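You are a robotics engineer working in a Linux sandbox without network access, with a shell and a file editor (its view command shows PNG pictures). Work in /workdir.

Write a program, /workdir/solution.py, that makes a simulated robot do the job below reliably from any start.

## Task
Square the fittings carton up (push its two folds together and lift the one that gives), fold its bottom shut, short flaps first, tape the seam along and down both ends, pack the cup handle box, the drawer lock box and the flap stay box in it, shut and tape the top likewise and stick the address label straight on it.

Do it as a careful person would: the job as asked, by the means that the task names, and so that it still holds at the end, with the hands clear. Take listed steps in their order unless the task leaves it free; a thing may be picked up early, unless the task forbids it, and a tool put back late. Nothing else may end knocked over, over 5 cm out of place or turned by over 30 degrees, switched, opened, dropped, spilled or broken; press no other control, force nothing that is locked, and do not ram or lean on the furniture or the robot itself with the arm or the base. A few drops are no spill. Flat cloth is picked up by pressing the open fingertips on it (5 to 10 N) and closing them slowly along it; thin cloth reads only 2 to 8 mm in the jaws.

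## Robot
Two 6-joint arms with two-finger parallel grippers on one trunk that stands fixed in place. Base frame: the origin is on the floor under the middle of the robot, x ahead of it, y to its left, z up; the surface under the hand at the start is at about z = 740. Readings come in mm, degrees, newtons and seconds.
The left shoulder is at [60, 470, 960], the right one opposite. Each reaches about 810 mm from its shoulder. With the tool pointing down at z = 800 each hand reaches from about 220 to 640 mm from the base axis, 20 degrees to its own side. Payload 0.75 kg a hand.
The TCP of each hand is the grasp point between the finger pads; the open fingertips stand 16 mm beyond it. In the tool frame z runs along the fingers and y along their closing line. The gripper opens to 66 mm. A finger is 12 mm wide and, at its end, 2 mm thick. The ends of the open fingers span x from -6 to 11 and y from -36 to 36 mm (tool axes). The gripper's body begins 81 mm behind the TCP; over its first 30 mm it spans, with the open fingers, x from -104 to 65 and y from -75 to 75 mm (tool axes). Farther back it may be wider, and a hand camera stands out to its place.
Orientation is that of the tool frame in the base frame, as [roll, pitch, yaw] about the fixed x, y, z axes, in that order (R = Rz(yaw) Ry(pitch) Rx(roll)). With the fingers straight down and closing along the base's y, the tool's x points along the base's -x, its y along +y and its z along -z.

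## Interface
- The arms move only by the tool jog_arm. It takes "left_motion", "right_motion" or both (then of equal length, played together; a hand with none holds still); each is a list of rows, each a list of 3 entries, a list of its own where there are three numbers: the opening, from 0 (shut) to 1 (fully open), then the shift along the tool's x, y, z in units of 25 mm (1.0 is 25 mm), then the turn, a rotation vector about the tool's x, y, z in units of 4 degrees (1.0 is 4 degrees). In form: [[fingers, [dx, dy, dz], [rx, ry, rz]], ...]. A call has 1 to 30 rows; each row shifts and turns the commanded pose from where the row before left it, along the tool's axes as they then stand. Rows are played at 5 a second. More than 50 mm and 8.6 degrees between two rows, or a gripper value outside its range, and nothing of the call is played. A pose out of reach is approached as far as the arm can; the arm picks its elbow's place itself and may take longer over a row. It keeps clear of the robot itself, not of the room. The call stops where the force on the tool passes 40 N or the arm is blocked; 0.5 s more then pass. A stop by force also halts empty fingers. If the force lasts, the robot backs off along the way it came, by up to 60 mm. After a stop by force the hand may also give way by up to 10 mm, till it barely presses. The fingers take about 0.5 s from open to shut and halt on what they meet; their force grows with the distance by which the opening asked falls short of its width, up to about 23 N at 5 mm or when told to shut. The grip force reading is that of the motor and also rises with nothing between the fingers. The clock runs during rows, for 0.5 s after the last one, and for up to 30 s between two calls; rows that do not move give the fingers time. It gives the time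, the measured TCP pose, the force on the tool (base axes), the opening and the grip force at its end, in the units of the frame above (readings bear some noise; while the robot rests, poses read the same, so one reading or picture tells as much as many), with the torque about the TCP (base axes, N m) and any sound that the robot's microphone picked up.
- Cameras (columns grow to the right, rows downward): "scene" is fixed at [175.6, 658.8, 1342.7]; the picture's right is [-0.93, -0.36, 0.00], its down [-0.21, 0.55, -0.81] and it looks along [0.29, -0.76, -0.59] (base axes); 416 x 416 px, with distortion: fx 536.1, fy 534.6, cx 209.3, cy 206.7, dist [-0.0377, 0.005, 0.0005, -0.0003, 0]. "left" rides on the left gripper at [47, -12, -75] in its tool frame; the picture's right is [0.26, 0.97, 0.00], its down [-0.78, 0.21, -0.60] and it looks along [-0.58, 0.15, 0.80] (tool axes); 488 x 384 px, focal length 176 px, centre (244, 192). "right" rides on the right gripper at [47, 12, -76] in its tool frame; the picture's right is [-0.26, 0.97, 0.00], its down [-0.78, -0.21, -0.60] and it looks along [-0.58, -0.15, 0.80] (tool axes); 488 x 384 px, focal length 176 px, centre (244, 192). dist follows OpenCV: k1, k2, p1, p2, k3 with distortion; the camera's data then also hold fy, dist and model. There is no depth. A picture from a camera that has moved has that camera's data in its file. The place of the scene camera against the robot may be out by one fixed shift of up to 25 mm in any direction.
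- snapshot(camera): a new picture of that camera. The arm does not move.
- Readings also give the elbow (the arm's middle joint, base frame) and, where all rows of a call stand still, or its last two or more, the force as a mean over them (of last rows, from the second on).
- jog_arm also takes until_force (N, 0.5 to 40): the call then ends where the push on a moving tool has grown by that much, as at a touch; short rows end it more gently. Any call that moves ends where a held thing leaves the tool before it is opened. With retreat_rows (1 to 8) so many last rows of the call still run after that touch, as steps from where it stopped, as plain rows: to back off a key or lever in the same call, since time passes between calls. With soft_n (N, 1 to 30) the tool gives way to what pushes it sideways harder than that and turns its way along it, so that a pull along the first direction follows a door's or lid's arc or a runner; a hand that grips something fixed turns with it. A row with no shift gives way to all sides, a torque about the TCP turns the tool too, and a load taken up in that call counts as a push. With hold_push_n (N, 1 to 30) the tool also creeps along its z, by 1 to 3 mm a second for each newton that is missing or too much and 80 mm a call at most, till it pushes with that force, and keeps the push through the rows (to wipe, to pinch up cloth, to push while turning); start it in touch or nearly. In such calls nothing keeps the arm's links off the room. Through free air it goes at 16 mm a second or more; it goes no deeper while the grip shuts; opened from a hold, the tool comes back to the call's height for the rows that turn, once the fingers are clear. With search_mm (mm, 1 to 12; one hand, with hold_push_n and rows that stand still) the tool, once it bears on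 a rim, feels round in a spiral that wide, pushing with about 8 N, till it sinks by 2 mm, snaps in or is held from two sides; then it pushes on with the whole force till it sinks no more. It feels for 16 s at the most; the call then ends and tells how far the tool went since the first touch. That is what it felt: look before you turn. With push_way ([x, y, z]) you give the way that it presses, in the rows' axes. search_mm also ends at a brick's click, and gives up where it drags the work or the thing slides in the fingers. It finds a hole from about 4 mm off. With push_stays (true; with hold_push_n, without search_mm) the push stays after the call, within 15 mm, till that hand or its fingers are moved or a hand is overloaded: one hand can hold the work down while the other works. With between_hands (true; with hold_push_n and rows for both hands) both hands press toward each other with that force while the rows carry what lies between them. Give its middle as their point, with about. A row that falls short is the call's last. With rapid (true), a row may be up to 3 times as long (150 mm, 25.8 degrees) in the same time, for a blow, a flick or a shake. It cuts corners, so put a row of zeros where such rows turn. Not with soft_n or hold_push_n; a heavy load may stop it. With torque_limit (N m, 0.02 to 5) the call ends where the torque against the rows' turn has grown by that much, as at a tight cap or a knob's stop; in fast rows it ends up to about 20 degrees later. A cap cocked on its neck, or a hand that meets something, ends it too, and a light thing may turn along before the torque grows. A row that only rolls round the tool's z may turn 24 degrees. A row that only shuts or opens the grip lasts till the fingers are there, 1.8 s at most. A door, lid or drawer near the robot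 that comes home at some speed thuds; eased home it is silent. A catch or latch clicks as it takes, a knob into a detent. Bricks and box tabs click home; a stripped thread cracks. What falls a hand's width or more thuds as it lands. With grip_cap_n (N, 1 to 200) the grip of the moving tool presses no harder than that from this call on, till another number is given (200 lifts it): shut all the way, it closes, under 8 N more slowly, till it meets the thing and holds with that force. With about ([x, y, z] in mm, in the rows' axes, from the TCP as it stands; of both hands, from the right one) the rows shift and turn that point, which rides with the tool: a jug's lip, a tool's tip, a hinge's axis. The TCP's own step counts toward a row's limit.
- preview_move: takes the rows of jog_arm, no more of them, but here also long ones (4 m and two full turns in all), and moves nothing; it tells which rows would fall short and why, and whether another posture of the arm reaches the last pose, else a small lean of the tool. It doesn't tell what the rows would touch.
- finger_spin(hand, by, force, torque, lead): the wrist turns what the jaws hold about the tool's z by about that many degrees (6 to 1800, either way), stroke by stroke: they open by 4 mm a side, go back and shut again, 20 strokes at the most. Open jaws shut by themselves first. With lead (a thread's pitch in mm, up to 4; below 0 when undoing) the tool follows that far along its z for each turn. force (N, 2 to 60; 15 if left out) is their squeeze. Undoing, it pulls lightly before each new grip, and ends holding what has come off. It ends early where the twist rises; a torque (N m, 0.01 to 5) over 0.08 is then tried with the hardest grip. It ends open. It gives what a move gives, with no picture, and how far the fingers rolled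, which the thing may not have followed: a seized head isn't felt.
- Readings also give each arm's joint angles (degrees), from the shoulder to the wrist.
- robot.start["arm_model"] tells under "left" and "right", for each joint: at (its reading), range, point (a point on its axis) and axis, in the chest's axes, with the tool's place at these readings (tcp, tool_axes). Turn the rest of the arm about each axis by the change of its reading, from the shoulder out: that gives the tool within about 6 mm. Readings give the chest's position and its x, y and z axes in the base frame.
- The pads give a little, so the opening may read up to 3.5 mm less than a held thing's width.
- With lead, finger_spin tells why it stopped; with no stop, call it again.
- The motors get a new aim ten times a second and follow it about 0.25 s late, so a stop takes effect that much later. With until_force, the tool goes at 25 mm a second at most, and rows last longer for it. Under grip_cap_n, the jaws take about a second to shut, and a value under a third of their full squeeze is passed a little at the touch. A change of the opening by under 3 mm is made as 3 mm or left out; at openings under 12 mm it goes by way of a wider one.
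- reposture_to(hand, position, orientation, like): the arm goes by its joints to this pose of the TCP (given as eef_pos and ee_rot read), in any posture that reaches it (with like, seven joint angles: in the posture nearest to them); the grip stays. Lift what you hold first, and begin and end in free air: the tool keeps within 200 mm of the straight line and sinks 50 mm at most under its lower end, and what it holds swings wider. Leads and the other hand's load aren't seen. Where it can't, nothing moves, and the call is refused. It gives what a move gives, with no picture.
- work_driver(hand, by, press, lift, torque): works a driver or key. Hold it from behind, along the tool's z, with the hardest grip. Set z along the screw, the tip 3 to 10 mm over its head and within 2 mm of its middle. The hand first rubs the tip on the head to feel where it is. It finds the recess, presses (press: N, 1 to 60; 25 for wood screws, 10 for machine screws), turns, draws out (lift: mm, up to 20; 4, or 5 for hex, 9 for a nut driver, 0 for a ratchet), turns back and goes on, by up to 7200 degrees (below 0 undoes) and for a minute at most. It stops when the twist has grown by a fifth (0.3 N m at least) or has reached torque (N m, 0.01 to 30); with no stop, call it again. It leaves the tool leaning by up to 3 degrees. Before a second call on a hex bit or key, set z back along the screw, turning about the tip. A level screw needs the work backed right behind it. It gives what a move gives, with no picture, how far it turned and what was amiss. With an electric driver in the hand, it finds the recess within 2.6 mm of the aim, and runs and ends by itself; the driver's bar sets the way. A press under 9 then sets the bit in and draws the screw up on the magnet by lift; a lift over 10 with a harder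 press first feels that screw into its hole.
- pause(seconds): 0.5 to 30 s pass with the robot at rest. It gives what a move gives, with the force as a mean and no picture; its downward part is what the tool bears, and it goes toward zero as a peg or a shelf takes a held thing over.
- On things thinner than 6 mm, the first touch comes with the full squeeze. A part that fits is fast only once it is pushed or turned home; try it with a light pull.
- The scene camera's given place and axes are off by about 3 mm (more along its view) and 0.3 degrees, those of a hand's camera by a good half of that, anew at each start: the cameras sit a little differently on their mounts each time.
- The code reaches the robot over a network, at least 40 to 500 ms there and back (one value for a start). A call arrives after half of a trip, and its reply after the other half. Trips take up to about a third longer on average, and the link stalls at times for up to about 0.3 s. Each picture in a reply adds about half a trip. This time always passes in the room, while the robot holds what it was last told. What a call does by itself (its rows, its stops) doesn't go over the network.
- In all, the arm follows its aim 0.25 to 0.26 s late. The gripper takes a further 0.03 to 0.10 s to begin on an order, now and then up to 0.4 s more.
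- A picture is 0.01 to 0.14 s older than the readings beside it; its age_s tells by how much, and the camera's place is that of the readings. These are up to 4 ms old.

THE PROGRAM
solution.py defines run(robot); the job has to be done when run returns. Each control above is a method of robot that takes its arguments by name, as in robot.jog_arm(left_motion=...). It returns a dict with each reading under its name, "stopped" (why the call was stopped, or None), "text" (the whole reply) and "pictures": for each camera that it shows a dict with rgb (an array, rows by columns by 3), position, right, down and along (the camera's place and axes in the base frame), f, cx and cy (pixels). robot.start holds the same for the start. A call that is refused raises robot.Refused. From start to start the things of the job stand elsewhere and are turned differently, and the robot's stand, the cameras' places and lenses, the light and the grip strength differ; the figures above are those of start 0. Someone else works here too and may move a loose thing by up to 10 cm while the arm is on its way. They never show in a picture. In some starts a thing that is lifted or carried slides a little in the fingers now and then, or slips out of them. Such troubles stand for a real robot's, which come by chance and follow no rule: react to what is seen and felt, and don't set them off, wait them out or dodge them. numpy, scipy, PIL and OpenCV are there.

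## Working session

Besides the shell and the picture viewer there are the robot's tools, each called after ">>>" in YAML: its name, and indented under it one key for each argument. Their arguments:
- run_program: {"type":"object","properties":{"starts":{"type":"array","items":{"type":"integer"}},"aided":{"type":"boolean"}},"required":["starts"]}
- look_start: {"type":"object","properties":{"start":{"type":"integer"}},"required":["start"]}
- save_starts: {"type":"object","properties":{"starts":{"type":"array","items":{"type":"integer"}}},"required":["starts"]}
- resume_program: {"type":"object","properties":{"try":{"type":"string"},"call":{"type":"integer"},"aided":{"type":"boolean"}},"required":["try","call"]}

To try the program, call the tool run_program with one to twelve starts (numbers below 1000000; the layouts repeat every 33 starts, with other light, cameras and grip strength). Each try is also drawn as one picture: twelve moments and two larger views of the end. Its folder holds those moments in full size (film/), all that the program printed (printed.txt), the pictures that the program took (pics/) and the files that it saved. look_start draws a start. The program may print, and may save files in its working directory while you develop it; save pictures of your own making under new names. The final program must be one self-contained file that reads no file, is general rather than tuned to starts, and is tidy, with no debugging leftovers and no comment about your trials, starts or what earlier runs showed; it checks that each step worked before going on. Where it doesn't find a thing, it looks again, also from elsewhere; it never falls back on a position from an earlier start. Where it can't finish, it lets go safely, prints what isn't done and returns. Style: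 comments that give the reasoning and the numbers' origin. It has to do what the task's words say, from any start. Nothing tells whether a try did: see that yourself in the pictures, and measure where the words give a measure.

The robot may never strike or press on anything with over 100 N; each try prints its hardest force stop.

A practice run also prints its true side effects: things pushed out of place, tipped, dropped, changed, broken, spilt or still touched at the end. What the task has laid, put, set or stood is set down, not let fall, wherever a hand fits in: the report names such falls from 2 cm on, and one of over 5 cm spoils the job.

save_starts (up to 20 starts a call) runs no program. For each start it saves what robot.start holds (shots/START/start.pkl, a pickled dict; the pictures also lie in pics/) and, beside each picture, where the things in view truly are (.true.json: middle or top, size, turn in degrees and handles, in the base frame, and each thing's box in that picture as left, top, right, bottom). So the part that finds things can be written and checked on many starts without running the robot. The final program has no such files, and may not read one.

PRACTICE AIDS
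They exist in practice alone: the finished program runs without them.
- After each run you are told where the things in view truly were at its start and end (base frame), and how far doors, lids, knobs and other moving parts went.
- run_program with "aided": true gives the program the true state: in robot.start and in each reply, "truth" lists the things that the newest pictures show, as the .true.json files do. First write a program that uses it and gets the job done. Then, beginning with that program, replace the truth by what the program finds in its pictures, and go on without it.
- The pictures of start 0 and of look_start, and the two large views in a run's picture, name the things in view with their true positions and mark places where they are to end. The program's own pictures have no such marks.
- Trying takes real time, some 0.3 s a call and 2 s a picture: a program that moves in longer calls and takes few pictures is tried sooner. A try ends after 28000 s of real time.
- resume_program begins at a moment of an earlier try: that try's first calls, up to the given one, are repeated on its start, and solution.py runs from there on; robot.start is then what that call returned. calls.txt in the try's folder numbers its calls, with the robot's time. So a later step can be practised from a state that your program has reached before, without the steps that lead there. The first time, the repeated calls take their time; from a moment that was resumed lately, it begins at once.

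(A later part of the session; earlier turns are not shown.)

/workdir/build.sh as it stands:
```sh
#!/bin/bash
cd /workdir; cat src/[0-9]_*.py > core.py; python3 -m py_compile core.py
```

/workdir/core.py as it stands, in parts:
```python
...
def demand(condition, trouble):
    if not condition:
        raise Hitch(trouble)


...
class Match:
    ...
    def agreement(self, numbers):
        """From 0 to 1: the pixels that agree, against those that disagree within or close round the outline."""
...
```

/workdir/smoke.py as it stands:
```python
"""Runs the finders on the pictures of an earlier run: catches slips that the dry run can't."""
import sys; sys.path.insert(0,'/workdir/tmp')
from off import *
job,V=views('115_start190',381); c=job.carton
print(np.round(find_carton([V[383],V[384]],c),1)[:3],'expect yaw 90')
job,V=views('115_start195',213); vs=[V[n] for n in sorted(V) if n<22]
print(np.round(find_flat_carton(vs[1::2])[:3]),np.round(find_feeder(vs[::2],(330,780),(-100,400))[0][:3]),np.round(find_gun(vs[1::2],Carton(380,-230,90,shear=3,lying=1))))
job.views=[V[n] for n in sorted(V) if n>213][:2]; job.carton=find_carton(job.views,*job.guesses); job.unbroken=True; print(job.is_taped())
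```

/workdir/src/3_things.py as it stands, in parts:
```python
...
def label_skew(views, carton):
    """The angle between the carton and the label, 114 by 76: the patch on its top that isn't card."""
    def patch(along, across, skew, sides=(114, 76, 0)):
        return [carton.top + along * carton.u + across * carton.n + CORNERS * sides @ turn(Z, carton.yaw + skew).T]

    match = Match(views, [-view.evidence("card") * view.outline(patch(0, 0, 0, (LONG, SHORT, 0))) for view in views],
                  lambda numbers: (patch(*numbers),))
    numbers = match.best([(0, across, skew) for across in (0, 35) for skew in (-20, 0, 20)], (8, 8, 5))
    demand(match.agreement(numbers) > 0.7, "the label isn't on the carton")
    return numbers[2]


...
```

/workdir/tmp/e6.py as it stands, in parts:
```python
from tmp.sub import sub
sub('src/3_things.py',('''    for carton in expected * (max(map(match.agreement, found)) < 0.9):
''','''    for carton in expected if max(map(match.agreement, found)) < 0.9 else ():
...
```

View /workdir/tmp/a.png

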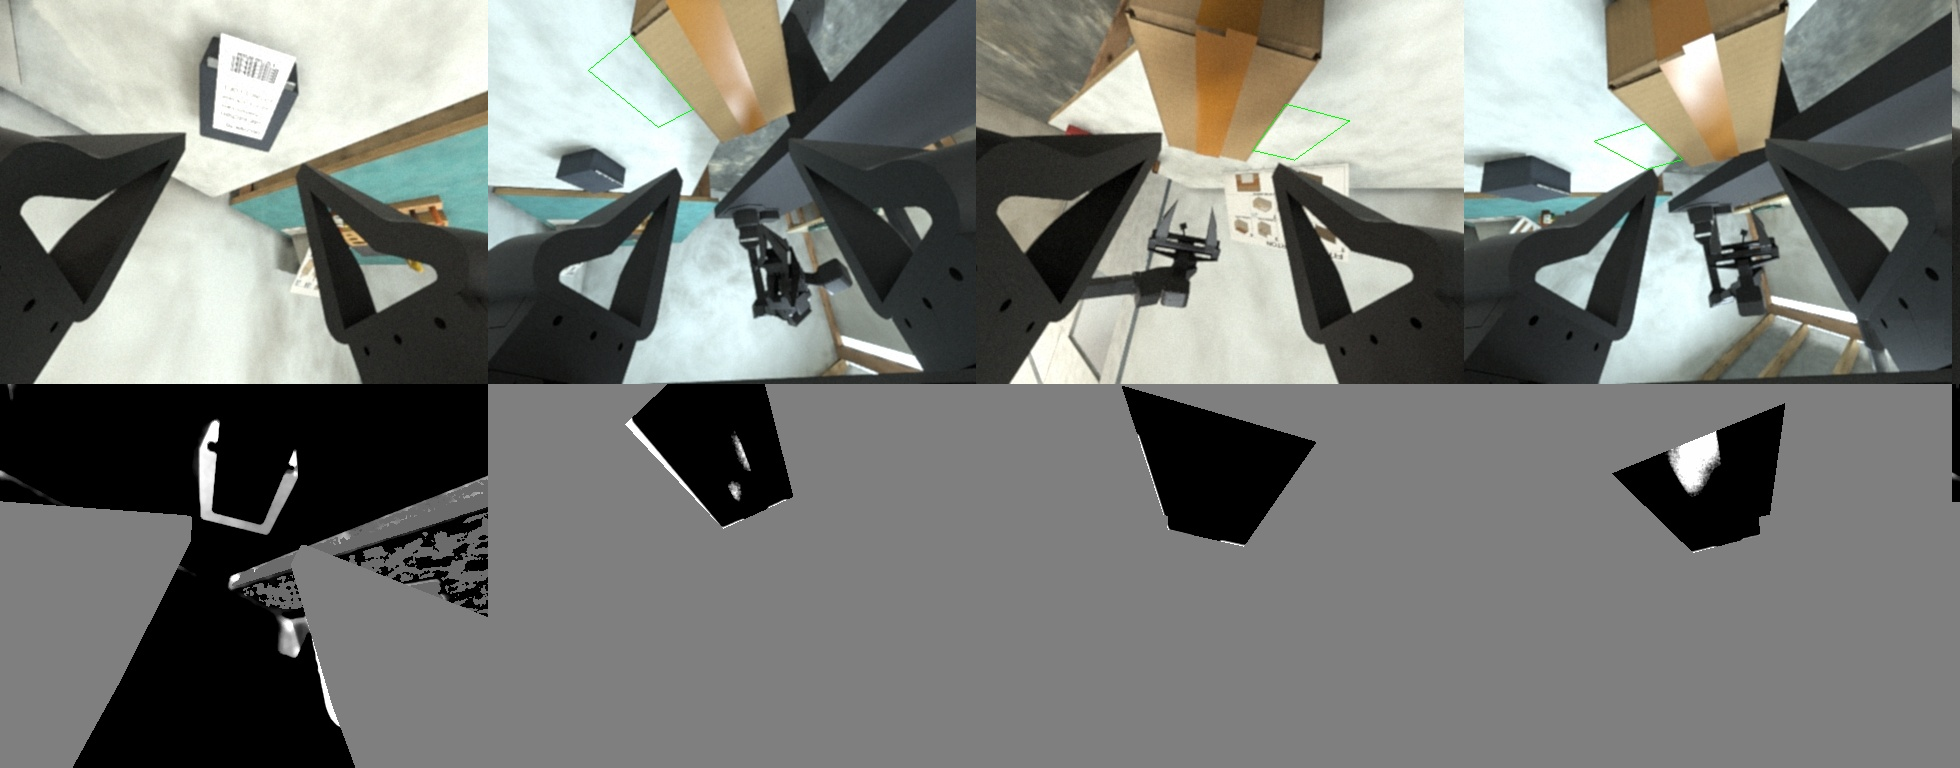

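```bash
cd /workdir; cat > tmp/e205.py <<'E'
from tmp.sub import sub
sub('src/3_things.py',
('''    demand(match.agreement(numbers) > 0.7, "the label isn't on the carton")''',
 '''    demand(match.agreement(numbers) > 0.7 and abs(numbers[0]) < 80 and abs(numbers[1]) < 60, "the label isn't on the carton")'''))
E
python3 -m tmp.e205; ./build.sh; python3 smoke.py; python3 dry2.py 30 2>&1 | tail -5; cat src/3_things.py | sed -n 1,300p
```

```text
[363.5  -0.8  89.5] expect yaw 90
[ 380. -230.   90.] [531. 140.   0.] [ 313. -598.    9.    0.]
True
30 ok {'t': 1023, 'calls': 378, 'pics': 122, 'rep': 16} cpu 11
   !! prepare: right hits gun  @[ 375. -584.  748.]


# ---------------------------------------------------------------- the things and their shapes

CORNERS = np.array(list(product((-0.5, 0.5), repeat=3)))
RIM = np.array([(a, b, 0) for side in (-0.5, 0.5) for share in np.linspace(-0.5, 0.5, 9) for a, b in ((side, share), (share, side))])
RING = np.array([(cos(a), sin(a), z) for a in range(0, 360, 15) for z in (-0.5, 0.5)])
BOXES = {"red": (90, 45, 35), "blue": (85, 52, 40), "green": (100, 55, 42)}   # in the order of packing
BOX_NAMES = {"blue": "drawer lock box", "red": "flap stay box", "green": "cup handle box"}


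def placed(parts, p, R):
    return [p + corners @ R.T for corners in parts]


class Block(NamedTuple):
    """A cuboid that stands on the table, its length along the yaw."""
    x: float
    y: float
    yaw: float
    length: float
    width: float
    height: float

    def at(self, along=0.0, across=0.0, z=TABLE):
        return point(self, z) + heading(self.yaw) * along + heading(self.yaw + 90) * across

    def corners(self):
        return self.at(z=TABLE + self.height / 2) + CORNERS * self[3:] @ turn(Z, self.yaw).T

    def rim(self):
        """Points round its foot."""
        return self.at() + RIM * self[3:] @ turn(Z, self.yaw).T

    def distance(self, points):
        beyond = np.abs((points - self.at(z=TABLE + self.height / 2)) @ turn(Z, self.yaw)) - np.divide(self[3:], 2)
        return float(np.linalg.norm(np.maximum(beyond, 0), axis=-1).min())

    def apart(self, other):
        return min(self.distance(other.rim()), other.distance(self.rim()))


# Points on the outside of a hand, from the fingertips: a finger's wedge, with the jaws shut, and the rest.
FINGER = np.array([(x * (8 + 0.35 * back), 3 + 0.4 * back, -back) for back in range(0, 73, 8) for x in (-1, 0, 1)])
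HAND = np.array([*product((-15, 14, 43), range(-75, 76, 25), (-97, -120)),     # the fingers' rail
                 *product([65], (-25, 25), [-97]),                             # the camera
                 *product((-104, -70, -35), (-22, 22), (-116, -156)),          # the housing opposite it
                 *product((-30, 30), (-30, 30), (-140, -180, -220, -245))])    # the wrist


def hand(aims):
    return np.concatenate([aim.p + points @ aim.R.T for aim in aims
                           for finger in [FINGER + Y * aim.gap / 2] for points in (finger, finger * (1, -1, 1), HAND)])


# The carton's walls are 220 and 150 long and 101 high; the flaps are 76 deep and the board 3 thick.
LONG, SHORT, FLAP = 220.0, 150.0, 76.0
HINGE_LONG, HINGE_SHORT = 50.5, 47.0   # from the walls' middle
STRAIGHT, SHUT = (0, 0, 0), (90, 90, 90)


def carton_parts(shear, upper, lower):
    """Walls and flaps round the z axis, the long walls along x. Shear is the angle at the first fold:
    0 flat, 90 square. upper and lower tell how far the short flaps and each long one are folded."""
    slant = SHORT * heading(180 - shear)
    folds = np.array([X * LONG, X * LONG + slant, slant, 0 * X]) - (X * LONG + slant) / 2
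    parts = [folds]   # what is seen through the tube takes on its colour, so it counts as closed
    for k in range(4):
        a, b = folds[k], folds[(k + 1) % 4]
        along = unit(b - a)
        out, hinge = np.array([along[1], -along[0], 0]), HINGE_LONG if k % 2 else HINGE_SHORT
        middle, length = (a + b) / 2 + 1.5 * out, size(b - a)
        parts.append(middle + CORNERS @ [along * (length + 3), out * 3, Z * 2 * hinge])
        for up, angles in ((Z, upper), (-Z, lower)):
            angle = angles[(0, 1, 0, 2)[k]]
            way, face = up * cos(angle) - out * sin(angle), out * cos(angle) + up * sin(angle)
            parts.append(middle + up * hinge + way * FLAP / 2 + CORNERS @ [along * (length - 4), face * 3, way * FLAP])
    return parts


class Carton(NamedTuple):
    """The carton, with its long walls along the yaw. It stands with one end up, or it lies on a long
    wall: then `upper` is the end that points away from the robot when the yaw is 90."""
    x: float
    y: float
    yaw: float
    shear: float = 90.0
    short: float = 0.0        # how far the upper flaps are folded
    long_left: float = 0.0
    long_right: float = 0.0
    lying: float = 0.0
    lower_shut: float = 0.0

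    @property
    def u(self):
        return heading(self.yaw)

    @property
    def n(self):
        return heading(self.yaw - 90)

    @property
    def middle(self):
        """The middle of the walls."""
        if self.lying:
            return point(self, TABLE + 3.5 + SHORT / 2 * sin(self.shear))
        return point(self, TABLE + (52.5 if self.lower_shut else 126.0))

    @property
    def top(self):
        """The middle of the upper end, once that is shut."""
        return self.middle + Z * (HINGE_LONG + 3.5)

    def block(self):
        """What it takes up of the room, flaps and all."""
        corners = (np.concatenate(self.parts()) - point(self, TABLE)) @ turn(Z, self.yaw)
        return Block(*self[:3], *2 * np.abs(corners[:, :2]).max(0), corners[:, 2].max())

    def parts(self):
        R = np.column_stack([self.u, Z, self.n]) if self.lying else turn(Z, self.yaw)
        return placed(carton_parts(self.shear, self[4:7], SHUT if self.lower_shut else STRAIGHT), self.middle, R)

    def put(self, xy, yaw):
        return self._replace(x=xy[0], y=xy[1], yaw=yaw)

    def towards(self, goal, share):
        x, y, yaw = np.add(self[:3], np.subtract(goal[:3], self[:3]) * share)
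        return self.put((x, y), yaw)


# The tape gun in its own axes: from the handle's middle, x to the head, y to the side of the roll.
GUN = [CORNERS * (124, 20, 30) + (5, 0, 0), RING * (52, 52, 48) + (133, 26.5, 0)]
ROLLER = np.array([236.0, -32.5, 0])
LOOSE_END = np.array([(x, y, z) for x, y in ((170, 55), (244, -24), (236, -44)) for z in (-24, 24)])   # from the roll to the roller
SIDE_PLATE = np.array([(56, -17, -28), (56, 40, -28), (160, 42, -28), (240, -26, -28)])
# It lies flat with the roll on its left, but a fall may leave it on any other face of its hull. For each: the turn
# about the handle, the height of the handle's middle, its rise towards the head, and where the hand has room on it.
FLAT, ROLL_UP, FACE_DOWN, HEAD_UP, HANDLE_UP = range(5)
LIES = {FLAT: (0, 29, 0, 35), ROLL_UP: (90, 17, 7, 15), FACE_DOWN: (180, 21, 4, 35), HEAD_UP: (270, 32, 21, 10), HANDLE_UP: (270, 172, -50, 10)}


class Gun(NamedTuple):
    """The tape gun on the table."""
    x: float
    y: float
    yaw: float
    lie: int = FLAT

    def pose(self):
        turned, height, rise, _ = LIES[self.lie]
        return point(self, TABLE + height), turn(Z, self.yaw) @ turn(Y, -rise) @ turn(X, turned)

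    def shape(self):
        """The red and brown parts that show, and the steel that hides some of them."""
        parts, covers = {FLAT: (GUN, []), FACE_DOWN: (GUN, [SIDE_PLATE])}.get(self.lie, (GUN + [LOOSE_END], []))
        return placed(parts, *self.pose()), placed(covers, *self.pose())

    def blocks(self):
        p, R = self.pose()
        return [Block(*(p + R @ middle)[:2], self.yaw, *sides) for middle, sides in (((3, 0, 0), (130, 20, 45)), ((160, 18, 0), (180, 130, 58)))]


def label_on(feeder, along=0.0, across=0.0, twist=0.0):
    """The label, 114 by 76, and the room under it. It sticks out by 24 at the feeder's front, unless it has been pushed."""
    return Block(*(feeder.at(31 + along, across) - 57 * heading(feeder.yaw + twist))[:2], feeder.yaw + twist, 114, 76, 75.5)


def feeder_shape(numbers):
    """The dark feeder, 118 by 120 and 73 high, hidden in part by the label."""
    feeder = Block(*numbers[:3], 116, 118, 73)
    return [feeder.corners()], [label_on(feeder, *numbers[3:]).corners()[1::2]]


# ---------------------------------------------------------------- finding them

def find_table(views):
    """The table's near edge (x) and left edge (y): beyond them it is dark or coloured.
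    What lies in the robot's shadow or out of sight isn't counted on."""
    grid, votes = level_grid((130, 560), (-450, 600), TABLE), -0.1
    for view in views:
        pale = np.where(view.saturation > 0.22, -1, np.clip((view.light - 0.52) / 0.1, -1, 1))
        votes += view.sample(np.where(view.evidence("card", *BOXES) > 0, 0.1, pale), grid)
    votes = np.clip(votes, -1, 1)
    near = np.cumsum(votes[:140].sum(0)).argmin()
    left = np.cumsum(votes[:, near:].sum(1)).argmax()
    return grid[left, near, :2]


def find_feeder(views, xs, ys, was=None):
    """The feeder and the label: where the feeder `was`, perhaps with the label pushed askew, or else anywhere within the limits.
    A shadow is as dark, but has nothing white on it."""
    def things(numbers):
        feeder = Block(*numbers[:3], 118, 120, 75)
        return feeder, label_on(feeder, *numbers[3:])

    def merit(numbers):
        return match.agreement(numbers) - 0.08 * (len(numbers) > 3) - 0.3 * (not label_seen(views, *things(numbers)))

    match, found = Match(views, [view.darkness() for view in views], feeder_shape), []
    if was:
        found = [match.refine(was[:3], (6, 6, 4)),
                 match.best([(*was[:3], 0, across, twist) for across in (-20, 0, 20) for twist in range(-60, 61, 15)], (3, 3, 2, 6, 6, 6))]
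    if max(map(merit, found), default=0) < 0.6:
        found += [match.best([(*xy, yaw) for yaw in range(-45, 46, 15)], (10, 10, 8), 2) for xy in match.spots(45, 110, 4, xs, ys)]
    numbers = max(found, key=merit)
    demand(match.agreement(numbers) > 0.5, "the label feeder isn't to be seen")
    return things(numbers)


def find_box(views, colour, behind, near=None, floor=TABLE):
    """A box on any of its faces, hidden in part by the things that it may be behind; close to `near`, if that is given."""
    length, width, height = BOXES[colour]
    match = Match(views, [view.evidence(colour, filled=True, behind=behind) for view in views],
                  lambda box: ([Block(*box).corners() + Z * (floor - TABLE)],))
    if near:
        found = [match.refine(near, (6, 6, 6, 0, 0, 0))]
    else:
        faces = ((length, width, height), (length, height, width), (width, height, length))
        found = [match.best([(*xy, yaw, *face) for yaw in range(0, 180, 30)], (8, 8, 15, 0, 0, 0), 2)
                 for xy in match.spots(floor - TABLE + 20, 60, ys=(-450, 520)) for face in faces]
    # Seen aslant, a box on its side has nearly the outline of a flat one, which is by far the likelier.
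    box = max(found, key=lambda box: match.score(box) * (1.06 if box[5] == height else 1))
    demand(match.agreement(box) > 0.5, f"the {BOX_NAMES[colour]} isn't to be seen")
    return Block(*box)


def find_gun(views, carton, near=None):
    """To some cameras card is as deep in colour as tape, so the carton's part of each picture is left out."""
    match = Match(views, [view.evidence("red", "tape", behind=carton.parts()) for view in views], lambda gun: Gun(*gun).shape())
    gun = match.refine(near, (6, 6, 3, 0)) if near else None
    if not near or match.agreement(gun) < 0.88:   # the handle or the roll shows most: the rest is swung round it
        found = [match.best([(*(xy - Gun(0, 0, yaw, lie).shape()[0][part].mean(0)[:2]), yaw, lie) for part in (0, 1)
                             for xy in match.spots(Gun(0, 0, 0, lie).shape()[0][part][:, 2].mean() - TABLE, 70) for yaw in range(0, 360, 8)],
                            (12, 12, 5, 0), 4) for lie in LIES]
        gun = max(found, key=match.score)
    demand(match.agreement(gun) > 0.8, "the tape gun isn't to be seen")
    return Gun(gun[0], gun[1], wrap(gun[2]), gun[3])


def find_grasp(views, tips, axes, grasp, behind):
    """Where the fingertips are on the gun that they hold: it may have slid between them, and turned. The hand's
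    own camera sees it large but end on; the other hand's sees it from the side, which counts for far more."""
    def slipped(numbers):
        return grasp[0] + (numbers[0], 0, numbers[1]), turn(Y, numbers[2]) @ grasp[1]

    def shape(numbers):
        p, R = slipped(numbers)
        return (placed(GUN, tips - axes @ R.T @ p, axes @ R.T),)

    match = Match(views, [view.evidence("red", "tape", behind=hiding) for view, hiding in zip(views, ((), behind))], shape, (0.05, 1))
    numbers = match.best([(along, 0, by) for along in range(-90, 11, 10) for by in (-15, 0, 15)], (5, 4, 4))
    demand(match.agreement(numbers) > 0.8, "the tape gun isn't to be seen in the jaws")
    return slipped(numbers)


def find_carton(views, *expected, behind=()):
    """The carton in one of the expected states, near its expected place or else anywhere."""
    match = Match(views, [view.evidence("card", behind=behind) for view in views], lambda carton: (Carton(*carton).parts(),))

    def spread(carton):   # only long flaps that have been creased and aren't taped can stand at any angle
        loose = 8 * (10 < max(carton.long_left, carton.long_right) < 80)
        return 8, 8, 4, 0 if carton.lower_shut or carton.long_left > 80 else 4, 0, loose, loose, 0, 0

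    # From its ends, a lying tube that leans one way looks much like one that leans the other.
    expected += tuple(carton._replace(shear=60) for carton in expected if carton.lying and carton.shear > 70 and not carton.lower_shut)
    found = [match.refine(carton, spread(carton)) for carton in expected]
    for carton in expected if max(map(match.agreement, found)) < 0.9 else ():
        seen = Carton(*match.best([carton.put(xy, carton.yaw + by) for xy in match.spots(40, 200, 2) for by in range(-90, 90, 20)],
                                  np.multiply(spread(carton), 2)))
        found.append(seen.put(seen, carton.yaw + wrap(seen.yaw - carton.yaw, 180)))   # half a turn doesn't show
    carton = Carton(*max(found, key=match.score))
    # Loose flaps don't stay as low as 65 degrees, and one that seems to stand edge on to both cameras isn't there.
    shut = carton._replace(long_left=90, long_right=90)
    if (any(state.long_left > 80 for state in expected) and max(carton.long_left, carton.long_right) > 65
            and match.score(shut) > match.score(carton) - 500):
        carton = Carton(*match.refine(shut, spread(shut)))
    demand(match.agreement(carton) > 0.8, "the carton isn't to be seen as it should be")
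    return carton


def find_flat_carton(views):
    """The flat carton, its yaw towards the fold that has the short wall on top. The outline is the same
    either way round; the slots between the flaps, 150 from that fold, tell which."""
    carton = find_carton(views, Carton(400, -250, 90, shear=3, lying=1))

    def slots(side):
        grid = np.array([[point(carton, 751) + carton.u * side * along + carton.n * across for along in range(25, 46)]
                         for across in (*range(-120, -60, 4), *range(60, 120, 4))])
        lights = [view.sample(view.light, grid) for view in views]
        return np.mean([1 - row.min() / np.median(row) for light in lights for row in light if row.min() > 0])

    return carton if slots(1) > slots(-1) else carton._replace(yaw=carton.yaw + 180)


def tape_seen(views, carton):
    """The taped shares of the seam and of the upper 30 mm of both end walls. Tape is redder than
    the card beside it, by 6 to 20 percent, or else it shines."""
    def share(line, views):
        grid = line + np.array([-8, 8, -45, 45])[:, None, None] * carton.n
        looks = [(view.sample((rgb[..., 0] + 4) / (rgb[..., 1] + 4), grid), view.sample(view.light, grid))
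```

```bash
cd /workdir; cat solution.py; cat src/5_carton.py
```

```text
import sys; sys.path.insert(0,'/workdir')
import dev, core
def then(job):
    f=core.Job.offer; n=[]
    def offer(s,side):
        script=f(s,side); n.append(1)
        if len(n)==1:
            script[1:6]=core.shifted(script[1:6],{s.right:-55*s.carton.u,s.left:85*core.Z})
            script[6:7]=core.shifted(script[6:7],{s.right:-75*s.carton.n*0.8})
        return script
    core.Job.offer=offer; job.finish()
def run(robot): dev.run(robot,resume=('119_start208',647),maxh=1,then=then)


TOUCH = 746.0   # leaning fingertips touch the table at this height
TAPING_PLACE = (355, -132), 140   # in the middle of the places where the wrists have room for the whole strip


def route(script, arm):
    return [aim for plan, _ in script for aim in plan.get(arm, ())]


def shifted(script, by):
    return [({arm: [aim.moved(by.get(arm, 0)) for aim in aims] for arm, aims in plan.items()}, mm) for plan, mm in script]


class Folder(Bench):
    """Moving and folding the carton. A script is a list of (plan, mm a row): its first plan leads through
    free air to just short of the carton. Scripts depend on the carton's place alone, so they also serve to
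    find a place where the hands can do them."""

    guesses = ()      # the states that the carton may be in, if it has been touched since it was last seen
    creased = False   # whether the upper short flaps have been creased
    holder = None     # the hand that must hold its short flap down
    alarms = 0
    shifts = 0        # how often it has been moved for the step in hand
    cramped = False   # whether there is room for that step only with the margins cut

    def see(self, behind=()):
        """Looks at the carton from both ends."""
        for _ in range(2 * bool(self.guesses)):
            block = self.guesses[0].block()
            target, way = block.at(z=TABLE + max(block.height - 70, 0)), np.clip(wrap(block.yaw - 100, 180) + 100, 70, 135)
            self.views = self.look({arm: self.vantage(arm, target, way + 90 + 90 * arm.side, 40) for arm in self.arms})
            self.carton = find_carton(self.views, *self.guesses, behind=behind)
            if size(self.carton.middle[:2] - block[:2]) < 45:
                break
            self.guesses = tuple(guess.put(self.carton, self.carton.yaw) for guess in self.guesses)   # it is seen badly from here
        self.guesses = ()
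        return self.carton

    def fits(self, script, *arms):
        off_plate, degrees = (0, 1.5) if self.cramped else (20, 4)   # to spare, for the errors of the readings
        return script and all(self.clear(aims, "carton", off_plate=off_plate) and reachable(arm, aims, degrees)
                              for arm in arms or self.arms if (aims := route(script, arm)))

    def room(self, carton):
        return min(map(carton.block().apart, self.obstacles("carton")))

    def suits(self, carton, *scripts):
        """It stands with its middle well on the table but short of the leaflet at the back, touches nothing,
        and the hands can do these scripts."""
        inside, apart = (55, 4) if self.cramped else (65 if carton.lying else 80, 8)
        return (self.near_edge + inside < carton.x < max(self.near_edge + 140, 410) and self.room(carton) > apart
                and all(self.fits(script(carton)) for script in scripts))

    def place_for(self, scripts, xy, yaw):
        """The place nearest to xy that suits, if possible with 8 mm to spare, which is how well the carton can be set down.
        The scripts after the first only save moving it again: they are given up if there is no room for all."""
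        @cache
        def suits(dx, dy, by):
            return self.suits(self.carton.put(np.add(xy, (dx, dy)), yaw + by), *scripts)

        places = sorted(product(range(-64, 121, 8), range(-200, 161, 8), (0, 8, -8)), key=lambda place: size(np.multiply(place, (1, 1, 8))))
        for spare, (dx, dy, by) in product((8, 0), places):
            if all(suits(dx + a * spare, dy + b * spare, by) for a, b in ((0, 0), (1, 0), (-1, 0), (0, 1), (0, -1))):
                return self.carton.put(np.add(xy, (dx, dy)), yaw + by)
        return self.place_for(scripts[:-1], xy, yaw) if scripts[1:] else None

    def stage(self, goal):
        """The goal, or a corner on the way to it if the straight way passes too close to something."""
        def narrowest(by):
            return min(15, *(self.room(a.towards(b, share)) for a, b in ((self.carton, by), (by, goal)) for share in (0.2, 0.4, 0.6, 0.8)))

        corners = (goal.put(xy, yaw) for xy in ((goal.x, self.carton.y), (self.carton.x, goal.y)) for yaw in (self.carton.yaw, goal.yaw))
        return max([goal, *filter(self.suits, corners)], key=lambda by: narrowest(by) + 4 * (by is goal))

    def in_place(self, scripts, xy, yaw, within=12):
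        """Whether the carton lies well for these scripts. If not, it is moved towards a place where it does."""
        carton, shut = self.carton, bool(self.carton.long_left + self.carton.long_right > 20)
        shifts, self.shifts = self.shifts, 0
        for self.cramped in (False, True):
            if abs(wrap(carton.yaw - yaw)) < within and self.suits(carton, *scripts):
                return True
            if goal := self.place_for(scripts + [lambda there: self.sliding(there, there)] * shut, xy, carton.yaw + wrap(yaw - carton.yaw)):
                break
        demand(goal, "there is no room to work on the carton")
        if size(np.subtract(goal, carton)[:3] * (1, 1, 2)) < 4 * shifts:   # it comes no nearer than this
            return True
        self.shifts, goal = shifts + 1, self.stage(goal) if shifts < 3 else goal
        if carton.shear < 60:
            self.drag_carton(goal)
        elif carton.lying:
            self.carry(goal)
        elif shut:
            self.slide(goal)
        else:
            self.work(self.towing(carton, goal), goal)
        return False

    def begin(self, script, *outcomes):
        """Goes to the beginning of a script and makes sure that the carton is still there."""
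        plan = script[0][0]
        self.rest(*(arm for arm in self.arms if arm not in plan))
        self.guesses = (self.carton,)
        self.body.enter({arm: route(script, arm) for arm in plan})
        self.approach(plan)
        self.check_carton(self.pictures(*plan))
        self.guesses = *outcomes, self.carton

    def check_carton(self, views, behind=()):
        there = still_there(views, self.carton, [*behind, self.feeder.corners(), self.label.corners()], self.alarms)
        self.alarms = 0 if there else self.alarms + 1
        demand(there, "the carton has been moved")

    def perform(self, script, **options):
        for plan, mm in script:
            self.move(plan, mm, 5, **options)

    def work(self, script, *outcomes):
        demand(script, "there is no room to work on the carton")
        self.begin(script, *outcomes)
        self.perform(script[1:])

    # ---- moving it

    def drag_carton(self, goal):
        """The flat carton is drawn by its top. Two hands turn it by 50 degrees at a time;
        if the left one can't reach, the right one fetches it."""
        carton, by = self.carton, np.clip(goal.yaw - self.carton.yaw, -50, 50)
        top, goal = TABLE + 10, goal._replace(yaw=carton.yaw + by)
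        middles = {share: carton.towards(goal, share).middle for share in np.linspace(0, 1, 5)}
        routes = {arm: self.pressing(arm, [middle + 100 * arm.side * heading(90 + by * (share - 0.5)) for share, middle in middles.items()],
                                     top, tilts=(30, 45, 55, 15)) for arm in self.arms}
        if not all(routes.values()):
            routes, goal = {self.right: self.pressing(self.right, middles.values(), top)}, goal._replace(yaw=carton.yaw)
            demand(routes[self.right], "the carton is out of reach")
        self.begin([({arm: [hover(aims[0])] for arm, aims in routes.items()}, 35)], goal)
        self.drag(routes, 5)

    def sliding(self, carton, goal):
        """With its long flaps folded it has no handle: the fingers stand astride two opposite corners,
        half way up the walls, or near their top where the arms' plate is in the way."""
        def corner(arm, share, out=0, up=0):
            there, (tilt, camera_up) = carton.towards(goal, share), leans[arm]
            reach = (there.u * LONG + diagonal * SHORT * heading(there.yaw - there.shear)) * arm.side / 2
            return Aim(there.middle + reach + unit(reach) * (out - 11) + Z * (up + height), lean(-unit(reach), tilt, camera_up), 30)

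        for height, diagonal in product((-10, 35), (1, -1)):
            options = {arm: product((40, 25, 55), (False, True)) for arm in self.arms}
            leans = {arm: next(options[arm]) for arm in self.arms}
            while all(leans.values()):
                script = [(self.both(corner, (0, 22, 130), (0, 22)), 30), (self.both(corner, (0,)), 8),
                          (self.both(corner, *zip(np.linspace(0, 1, 7)[1:])), 12), (self.both(corner, (1, 22)), 12),
                          (self.both(corner, (1, 22, 130)), 35)]
                unfit = [arm for arm in self.arms if not self.fits(script, arm)]
                if not unfit:
                    return script
                leans.update({arm: next(options[arm], None) for arm in unfit})
        return None

    def slide(self, goal):
        """In one go, or else to a stage from which the hands can take it on by its other corners."""
        stages = [self.carton.towards(goal._replace(x=goal.x + out / share), share) for out in (0, 15, 30) for share in (1, 0.6, 0.3, 0.05)]
        scripts = [(stage, script) for stage in stages if self.suits(stage) and (script := self.sliding(self.carton, stage))]
        demand(scripts, "the carton's corners are out of reach")
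        stage, script = next(((stage, script) for stage, script in scripts if self.sliding(stage, goal)), scripts[0])
        self.work(script, stage)

    def towing(self, carton, goal):
        """The right hand pinches the near long flap and bends it out a little. The crease then bears the far
        wall, which would else drag on the table and shear the open tube."""
        def pinch(share, up, gap, bent=0):
            there = carton.towards(goal, share)
            R = turn(there.u, -bent * (not carton.lower_shut))
            return Aim(there.top - there.n * 77 + R @ Z * (42 + up), R @ lean(there.u, tilt), gap)

        for tilt in (0, 15, 30):
            script = [({self.right: [pinch(*station) for station in stations]}, mm) for stations, mm in (
                ([(0, 75, 40), (0, 45, 40)], 35), ([(0, 0, 40)], 15), ([(0, 0, 0)] * 3, 15),
                ([(share, 0.5, 0, 8) for share in np.linspace(0, 1, 7)], 15), ([(1, 0, 0), *[(1, 0, 33)] * 3], 15), ([(1, 70, 33)], 30))]
            if self.fits(script):
                break
        return script

    def carrying(self, carton, goal, rolls, lifts, hold):
        """The open fingertips of both hands clamp the short walls, `hold` off their middle, and carry the carton
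        or roll it about the line between them, just clear of the table and the robot's plate. The hands come in
        `lifts` off the level; from about 15 degrees on they hold far less well."""
        corners = np.concatenate(carton.parts()) - carton.middle - hold
        end = goal.middle + turn(Z, goal.yaw - carton.yaw) @ turn(carton.u, rolls[1] - rolls[0]) @ hold

        def clamp(arm, share, up, apart, force=0):
            roll, lift = (a + (b - a) * share for a, b in (rolls, lifts))
            u, (nearest, _, lowest) = carton.towards(goal, share).u, (corners @ turn(carton.u, roll - rolls[0]).T).min(0)
            p = point((carton.middle + hold) * (1 - share) + end * share, TABLE - lowest + up)
            if 0 < share < 1:
                p[0] = max(p[0], PLATE.x + PLATE.length / 2 - nearest)
            return Aim(p + u * arm.side * apart, turn(u, roll) @ lean(-u * arm.side, 90 - lift), JAWS, -u * arm.side * force)

        return [(self.both(clamp, (0, 80, 150), (0, 0, 135)), 35),
                (self.both(clamp, (0, 0, 116), (0, 0, 112, 15)), 8),
                (self.both(clamp, *((share, 12, 112, 15) for share in np.linspace(0, 1, 7))), 12),
                (self.both(clamp, (1, 0, 112, 15)), 6),
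                (self.both(clamp, (1, 0, 112), (1, 0, 140)), 10),
                (self.both(clamp, (1, 110, 170)), 35)]

    def carry(self, goal):
        """The lying tube is clamped wherever on its walls the hands can get at it. If they can't,
        the right one's open fingertips push it to the left, which also straightens it."""
        carton, roll = self.carton, 90 if self.carton.lower_shut else -90
        for self.cramped, lift, off in product((False, True), (0, 12, -12), (0, 18, -18, 34, -34)):
            if self.fits(script := self.carrying(carton, goal, (roll, roll), (lift, lift), 25 * Z + off * carton.n)):
                return self.work(script, goal)
        pushing = [Aim(point(carton.middle - Y * out, z), lean(Y, 50), JAWS) for out, z in ((170, 920), (155, 790), (70, 790), (110, 790))]
        self.work([({self.right: pushing[:2]}, 35), ({self.right: pushing[2:]}, 10), ({self.right: pushing[:1]}, 35)],
                  carton._replace(y=carton.y + 45))

    def rolled(self, carton):
        """A quarter turn: the tube onto its top flaps, and once its bottom is taped, back and over onto that."""
        if carton.lying:
            return carton._replace(lying=0, shear=90, yaw=90)
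        return Carton(carton.x, carton.y, 90, lying=1, lower_shut=1)

    def rolling(self, carton, goal=None):
        """Fingertips spread along the 150 mm of the walls hold the open tube square; across them, it would fold up.
        When it lies it is held high, for the fingers' rail then stands on end, and if need be away from the robot."""
        first, outs = (-90, (0, 22)) if carton.lying and not carton.lower_shut else (90, (20,))
        for out in outs:
            script = self.carrying(carton, goal or self.rolled(carton), (first, 0), (0, 12), carton.lying * (25 * Z + out * carton.n))
            if out == outs[-1] or self.fits(script):
                return self.room(self.rolled(carton)) > 4 and script

    def roll(self):
        if self.in_place([self.rolling], (320, -165), 90):
            carton, rolled = self.carton, self.rolled(self.carton)
            # As it is stood up, it is also taken as far as can be towards the middle, where the flaps are folded.
            # For most of the way it takes up as much room as when it lies, and 20 mm more while its far end rises.
            goals = [rolled.put((max(315, self.near_edge + 92), y), 90) for y in np.arange(-40, carton.y, -20) if carton.lying]
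            goal = next((goal for goal in goals if self.suits(goal) and self.room(carton.towards(goal, 0.8)) > 20
                         and self.fits(self.rolling(carton, goal))), rolled)
            self.work(self.rolling(carton, goal), goal)

    # ---- squaring it

    def squaring(self, carton):
        """The left fingertips hold one fold on the table, the right ones push against the other and lift it.
        The creases spring back by 45 degrees, so the walls are bent on to their stop at 135: the hands keep
        squeezing the two folds together while the carton rocks up on the fold between them."""
        u, first = carton.u, max(carton.shear - 5, 0)
        held = point(carton, TOUCH + 1.5) + u * (112 + 75 * cos(carton.shear))
        pivot = point(held - u * 222, 744)

        def press(arm, angle, inwards, up=0):
            if arm is self.left:
                return Aim(held - u * min(inwards if angle == first else 10, 10) + Z * up, lean(-u, 48), JAWS)
            return Aim(pivot + Z * (max(151 * sin(angle), 3.5) + up) + u * (inwards - 151 * cos(angle)), lean(u, 40), JAWS)

        def squeeze(arm, angle, rocked, lift, inwards=3, up=0):
            wall, foot = Z * sin(angle - rocked) - u * cos(angle - rocked), pivot - 12 * u - Z
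            folds = foot + 222 * (u * cos(rocked) + Z * sin(rocked)) + 7 * wall, foot + 150 * wall
            along = unit(folds[1] - folds[0]) * inwards
            if arm is self.left:
                R = lean(-u, 90 - lift)
                return Aim(folds[0] + along + 6 * R[:, 0] + Z * up, R, JAWS)
            return Aim(folds[1] - along + Z * up / 3, lean(u, 40 + 0.7 * rocked), JAWS)

        lifting = ((10, 20), (20, 20), (30, 20), (40, 15), (50, 5), (70, 0), (85, 0), (97, 0))   # slowly at first: it takes time to give
        return [(self.both(press, (first, -14, 120), (first, -14, 25)), 35),
                (self.both(press, (first, -14)), 8),
                (self.both(press, (first, 10)), 5),
                *((self.both(press, *stations), mm) for part, mm in ((lifting[:3], 4), (lifting[3:], 8))
                  if (stations := [station for station in part if station[0] > first])),
                (self.both(squeeze, (104, 6, 33), (112, 12, 22), (122, 17, 12), (132, 21, 6), (137, 22, 5, 8)), 7),
                (self.both(squeeze, (125, 15, 14), (112, 7, 28), (100, 1, 38), (90, 0, 40, 0), (84, 0, 40, -10)), 7),
                (self.both(squeeze, (84, 0, 40, -55, 150)), 35)]

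    def square(self):
        def opened(carton, shear=83, slid=55):   # it slides to the right as it is rocked
            return carton.put(point(carton, 0) + carton.u * (75 * (cos(carton.shear) - cos(shear)) - slid), carton.yaw)._replace(shear=shear)

        if self.in_place([self.squaring, lambda there: self.rolling(opened(there))], (335, -225), 90, within=6):
            script = self.squaring(self.carton)
            self.begin(script, opened(self.carton), opened(self.carton, 35, 12))
            if self.carton.shear < 15:
                # The folds are only 7 mm thick, so the fingertips feel for the table.
                # Then they keep just off it: leaning as they do, they would dig in.
                self.bear({arm: aims[0] for arm, aims in script[1][0].items()}, 3)
                script = shifted(script, {arm: Z * (self.body.pose(arm)[0][2] - TOUCH) for arm in self.arms})
                self.approach({arm: [aims[0].moved(Z * 8), aims[0].moved(Z)] for arm, aims in script[1][0].items()}, mm=5)
            self.perform(script[2:] if self.carton.shear < 15 else script[1:])

    def truing(self, carton):
        """Fingers astride the two sharp corners of the standing tube push these together, 12 degrees past square."""
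        def corner(arm, off, out=0, up=0):
            diagonal = carton.u * (LONG + SHORT * sin(off)) + carton.n * SHORT * cos(off) * (1 if carton.shear < 90 else -1)
            way = unit(diagonal) * arm.side
            return Aim(carton.middle + way * (size(diagonal) / 2 - 10 + out) + Z * (28 + up), lean(-way, 62), 30)

        off = abs(carton.shear - 90)
        return [(self.both(corner, (off, 50, 90), (off, 35)), 35),
                (self.both(corner, (off,), (-12,), (0, 10)), 6),
                (self.both(corner, (0, 35), (0, 60, 100)), 30)]

    def true_up(self):
        if self.in_place([self.truing], (345, -150), 120 if self.carton.shear < 90 else 60):
            self.work(self.truing(self.carton), self.carton._replace(shear=90))

    # ---- folding the flaps

    def folding_short(self, carton):
        """Each hand's inner finger folds a short flap in. A flap springs back to about half the angle that it was
        bent to, so the jaws then straddle the wall and pinch the flap against it: from 165 degrees it ends level."""
        def straddle(arm, out, up, gap=56, tilt=0, push=np.zeros(2)):
            way = carton.u * arm.side
            R = turn(np.cross(Z, way), tilt)
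            return Aim(carton.middle + way * out + Z * (HINGE_SHORT + up) + R @ way * gap / 2, R @ lean(carton.n, 0), gap,
                       -way * push[0] - Z * push[1])

        def fold(arm, angle):
            far, face = 50 - angle / 8, np.array([cos(angle), sin(angle)])
            return straddle(arm, *(111 - far * sin(angle), far * cos(angle)) + 4 * face, 56, 18 - angle / 7, 3 * face)

        return [(self.both(straddle, (160, 110, 56, 18), (140, 55, 56, 18)), 35),
                (self.both(straddle, (121, 50, 56, 18)), 10),
                (self.both(fold, *zip(range(15, 91, 15))), 10),
                (self.both(straddle, (71, -10), (71, -33)), 8),
                (self.both(straddle, (86, -33, 30), *[(99, -33, 14)] * 3), 4),
                (self.both(straddle, (71, -33), (71, -33), (71, 37), (100, 110, 56, 20)), 10)]

    def fold_short_flaps(self):
        if self.in_place([self.folding_short], (325, -60), 90):
            script = self.folding_short(self.carton)
            self.begin(script, self.carton._replace(short=88))
            self.perform(script[1:-1])
            # A box in its way keeps a flap from being creased far enough: then the jaws stay wider.
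            widest = max(self.arms, key=self.body.gap)
            self.holder = widest if self.body.gap(widest) > 18 else None
            self.perform(script[-1:])
            self.creased = True

    def folding_long(self, carton):
        """Both long flaps at once, so that the pushes cancel: they take 7 N each, and the carton weighs about 1 N.
        But a short flap that stands over 8 degrees high jams them. Then one hand holds that flap level, and the
        carton with it, while the other folds a long flap over it and holds that for the second one."""
        holder, other = self.holder, self.arms[self.holder is self.left]

        def on_flap(arm, angle, force, far, off=4):
            out = carton.n * arm.side
            way, face = Z * cos(angle) - out * sin(angle), out * cos(angle) + Z * sin(angle)
            return Aim(carton.middle + Z * HINGE_LONG + out * 77 + way * far + face * (off + angle / 30), lean(-Y * arm.side, 45), 0, -face * force)

        def fold(arms, *stations):
            return {arm: [on_flap(arm, *station) for station in stations] for arm in arms}

        def folding(*arms):
            return [(fold(arms, (angle, 7.5 * min(angle / 12, 1), 64 - angle / 10)), 6) for angle in (0, 10, 18, 27, 38, 50, 63, 77, 90)]

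        def hold(*stations):
            return {holder: [Aim(carton.middle + (80 * carton.u + 25 * carton.n) * holder.side + Z * (HINGE_SHORT + 2 + up),
                                 lean(-carton.u * holder.side, 25), 0, -force * Z) for up, force in stations]}

        ready = (0, 0, 125, 30), (0, 0, 62, 30)
        leaving = fold(self.arms, (90, 5, 55), (75, 4, 55), (60, 2, 55), (40, 0, 55, 8), (30, 0, 70, 40)), 10
        if not holder:
            return [(fold(self.arms, *ready), 35), *folding(*self.arms), leaving]
        return [(hold((110, 0), (45, 0)) | fold([other], *ready), 35), (hold((15, 0), (0, 18)), 6),
                *folding(other), (fold([other], (90, 18, 55)), 6),
                (hold((0, 0), (110, 0)), 20), (fold([holder], *ready), 35), *folding(holder), leaving]

    def fold_long_flaps(self):
        """The carton is first turned to where it will be taped, for with these flaps folded it is harder to move."""
        if max(self.carton.long_left, self.carton.long_right) > 20:   # one has been creased, so the pushes wouldn't cancel
            self.holder = self.right if self.carton.long_left < 20 else self.left
        if self.in_place([self.folding_long, self.taping], *TAPING_PLACE):
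            script, n, extra, lower = self.folding_long(self.carton), self.carton.n, 0.0, dict.fromkeys(self.arms, 0.0)
            self.begin(script, self.carton._replace(long_left=47, long_right=47))
            for plan, mm in script[1:]:
                self.move({arm: [aim._replace(push=aim.push - n * extra * (arm is self.left) * (aim.push @ n < -1)).moved(-Z * lower[arm])
                                 for aim in aims] for arm, aims in plan.items()}, mm)
                for arm in plan:   # friction in the shoulder may keep the fingertips over a steep flap's edge
                    steep = abs(arm.aim.push[2]) <= abs(arm.aim.push @ n)
                    lower[arm] = steep * max(0.3 * lower[arm] + 0.7 * self.body.lag(arm)[2], 0)
                # The left arm is pushed across its first joint, which is soft: it adds 0.14 N for each mm that it trails.
                extra += 0.14 * self.body.lag(self.left) @ n * (self.left.aim.push @ n < -1)
                self.creased = abs(self.body.force(self.right) @ n) < 18
                demand(self.creased, "the long flaps jam on the short ones")
```

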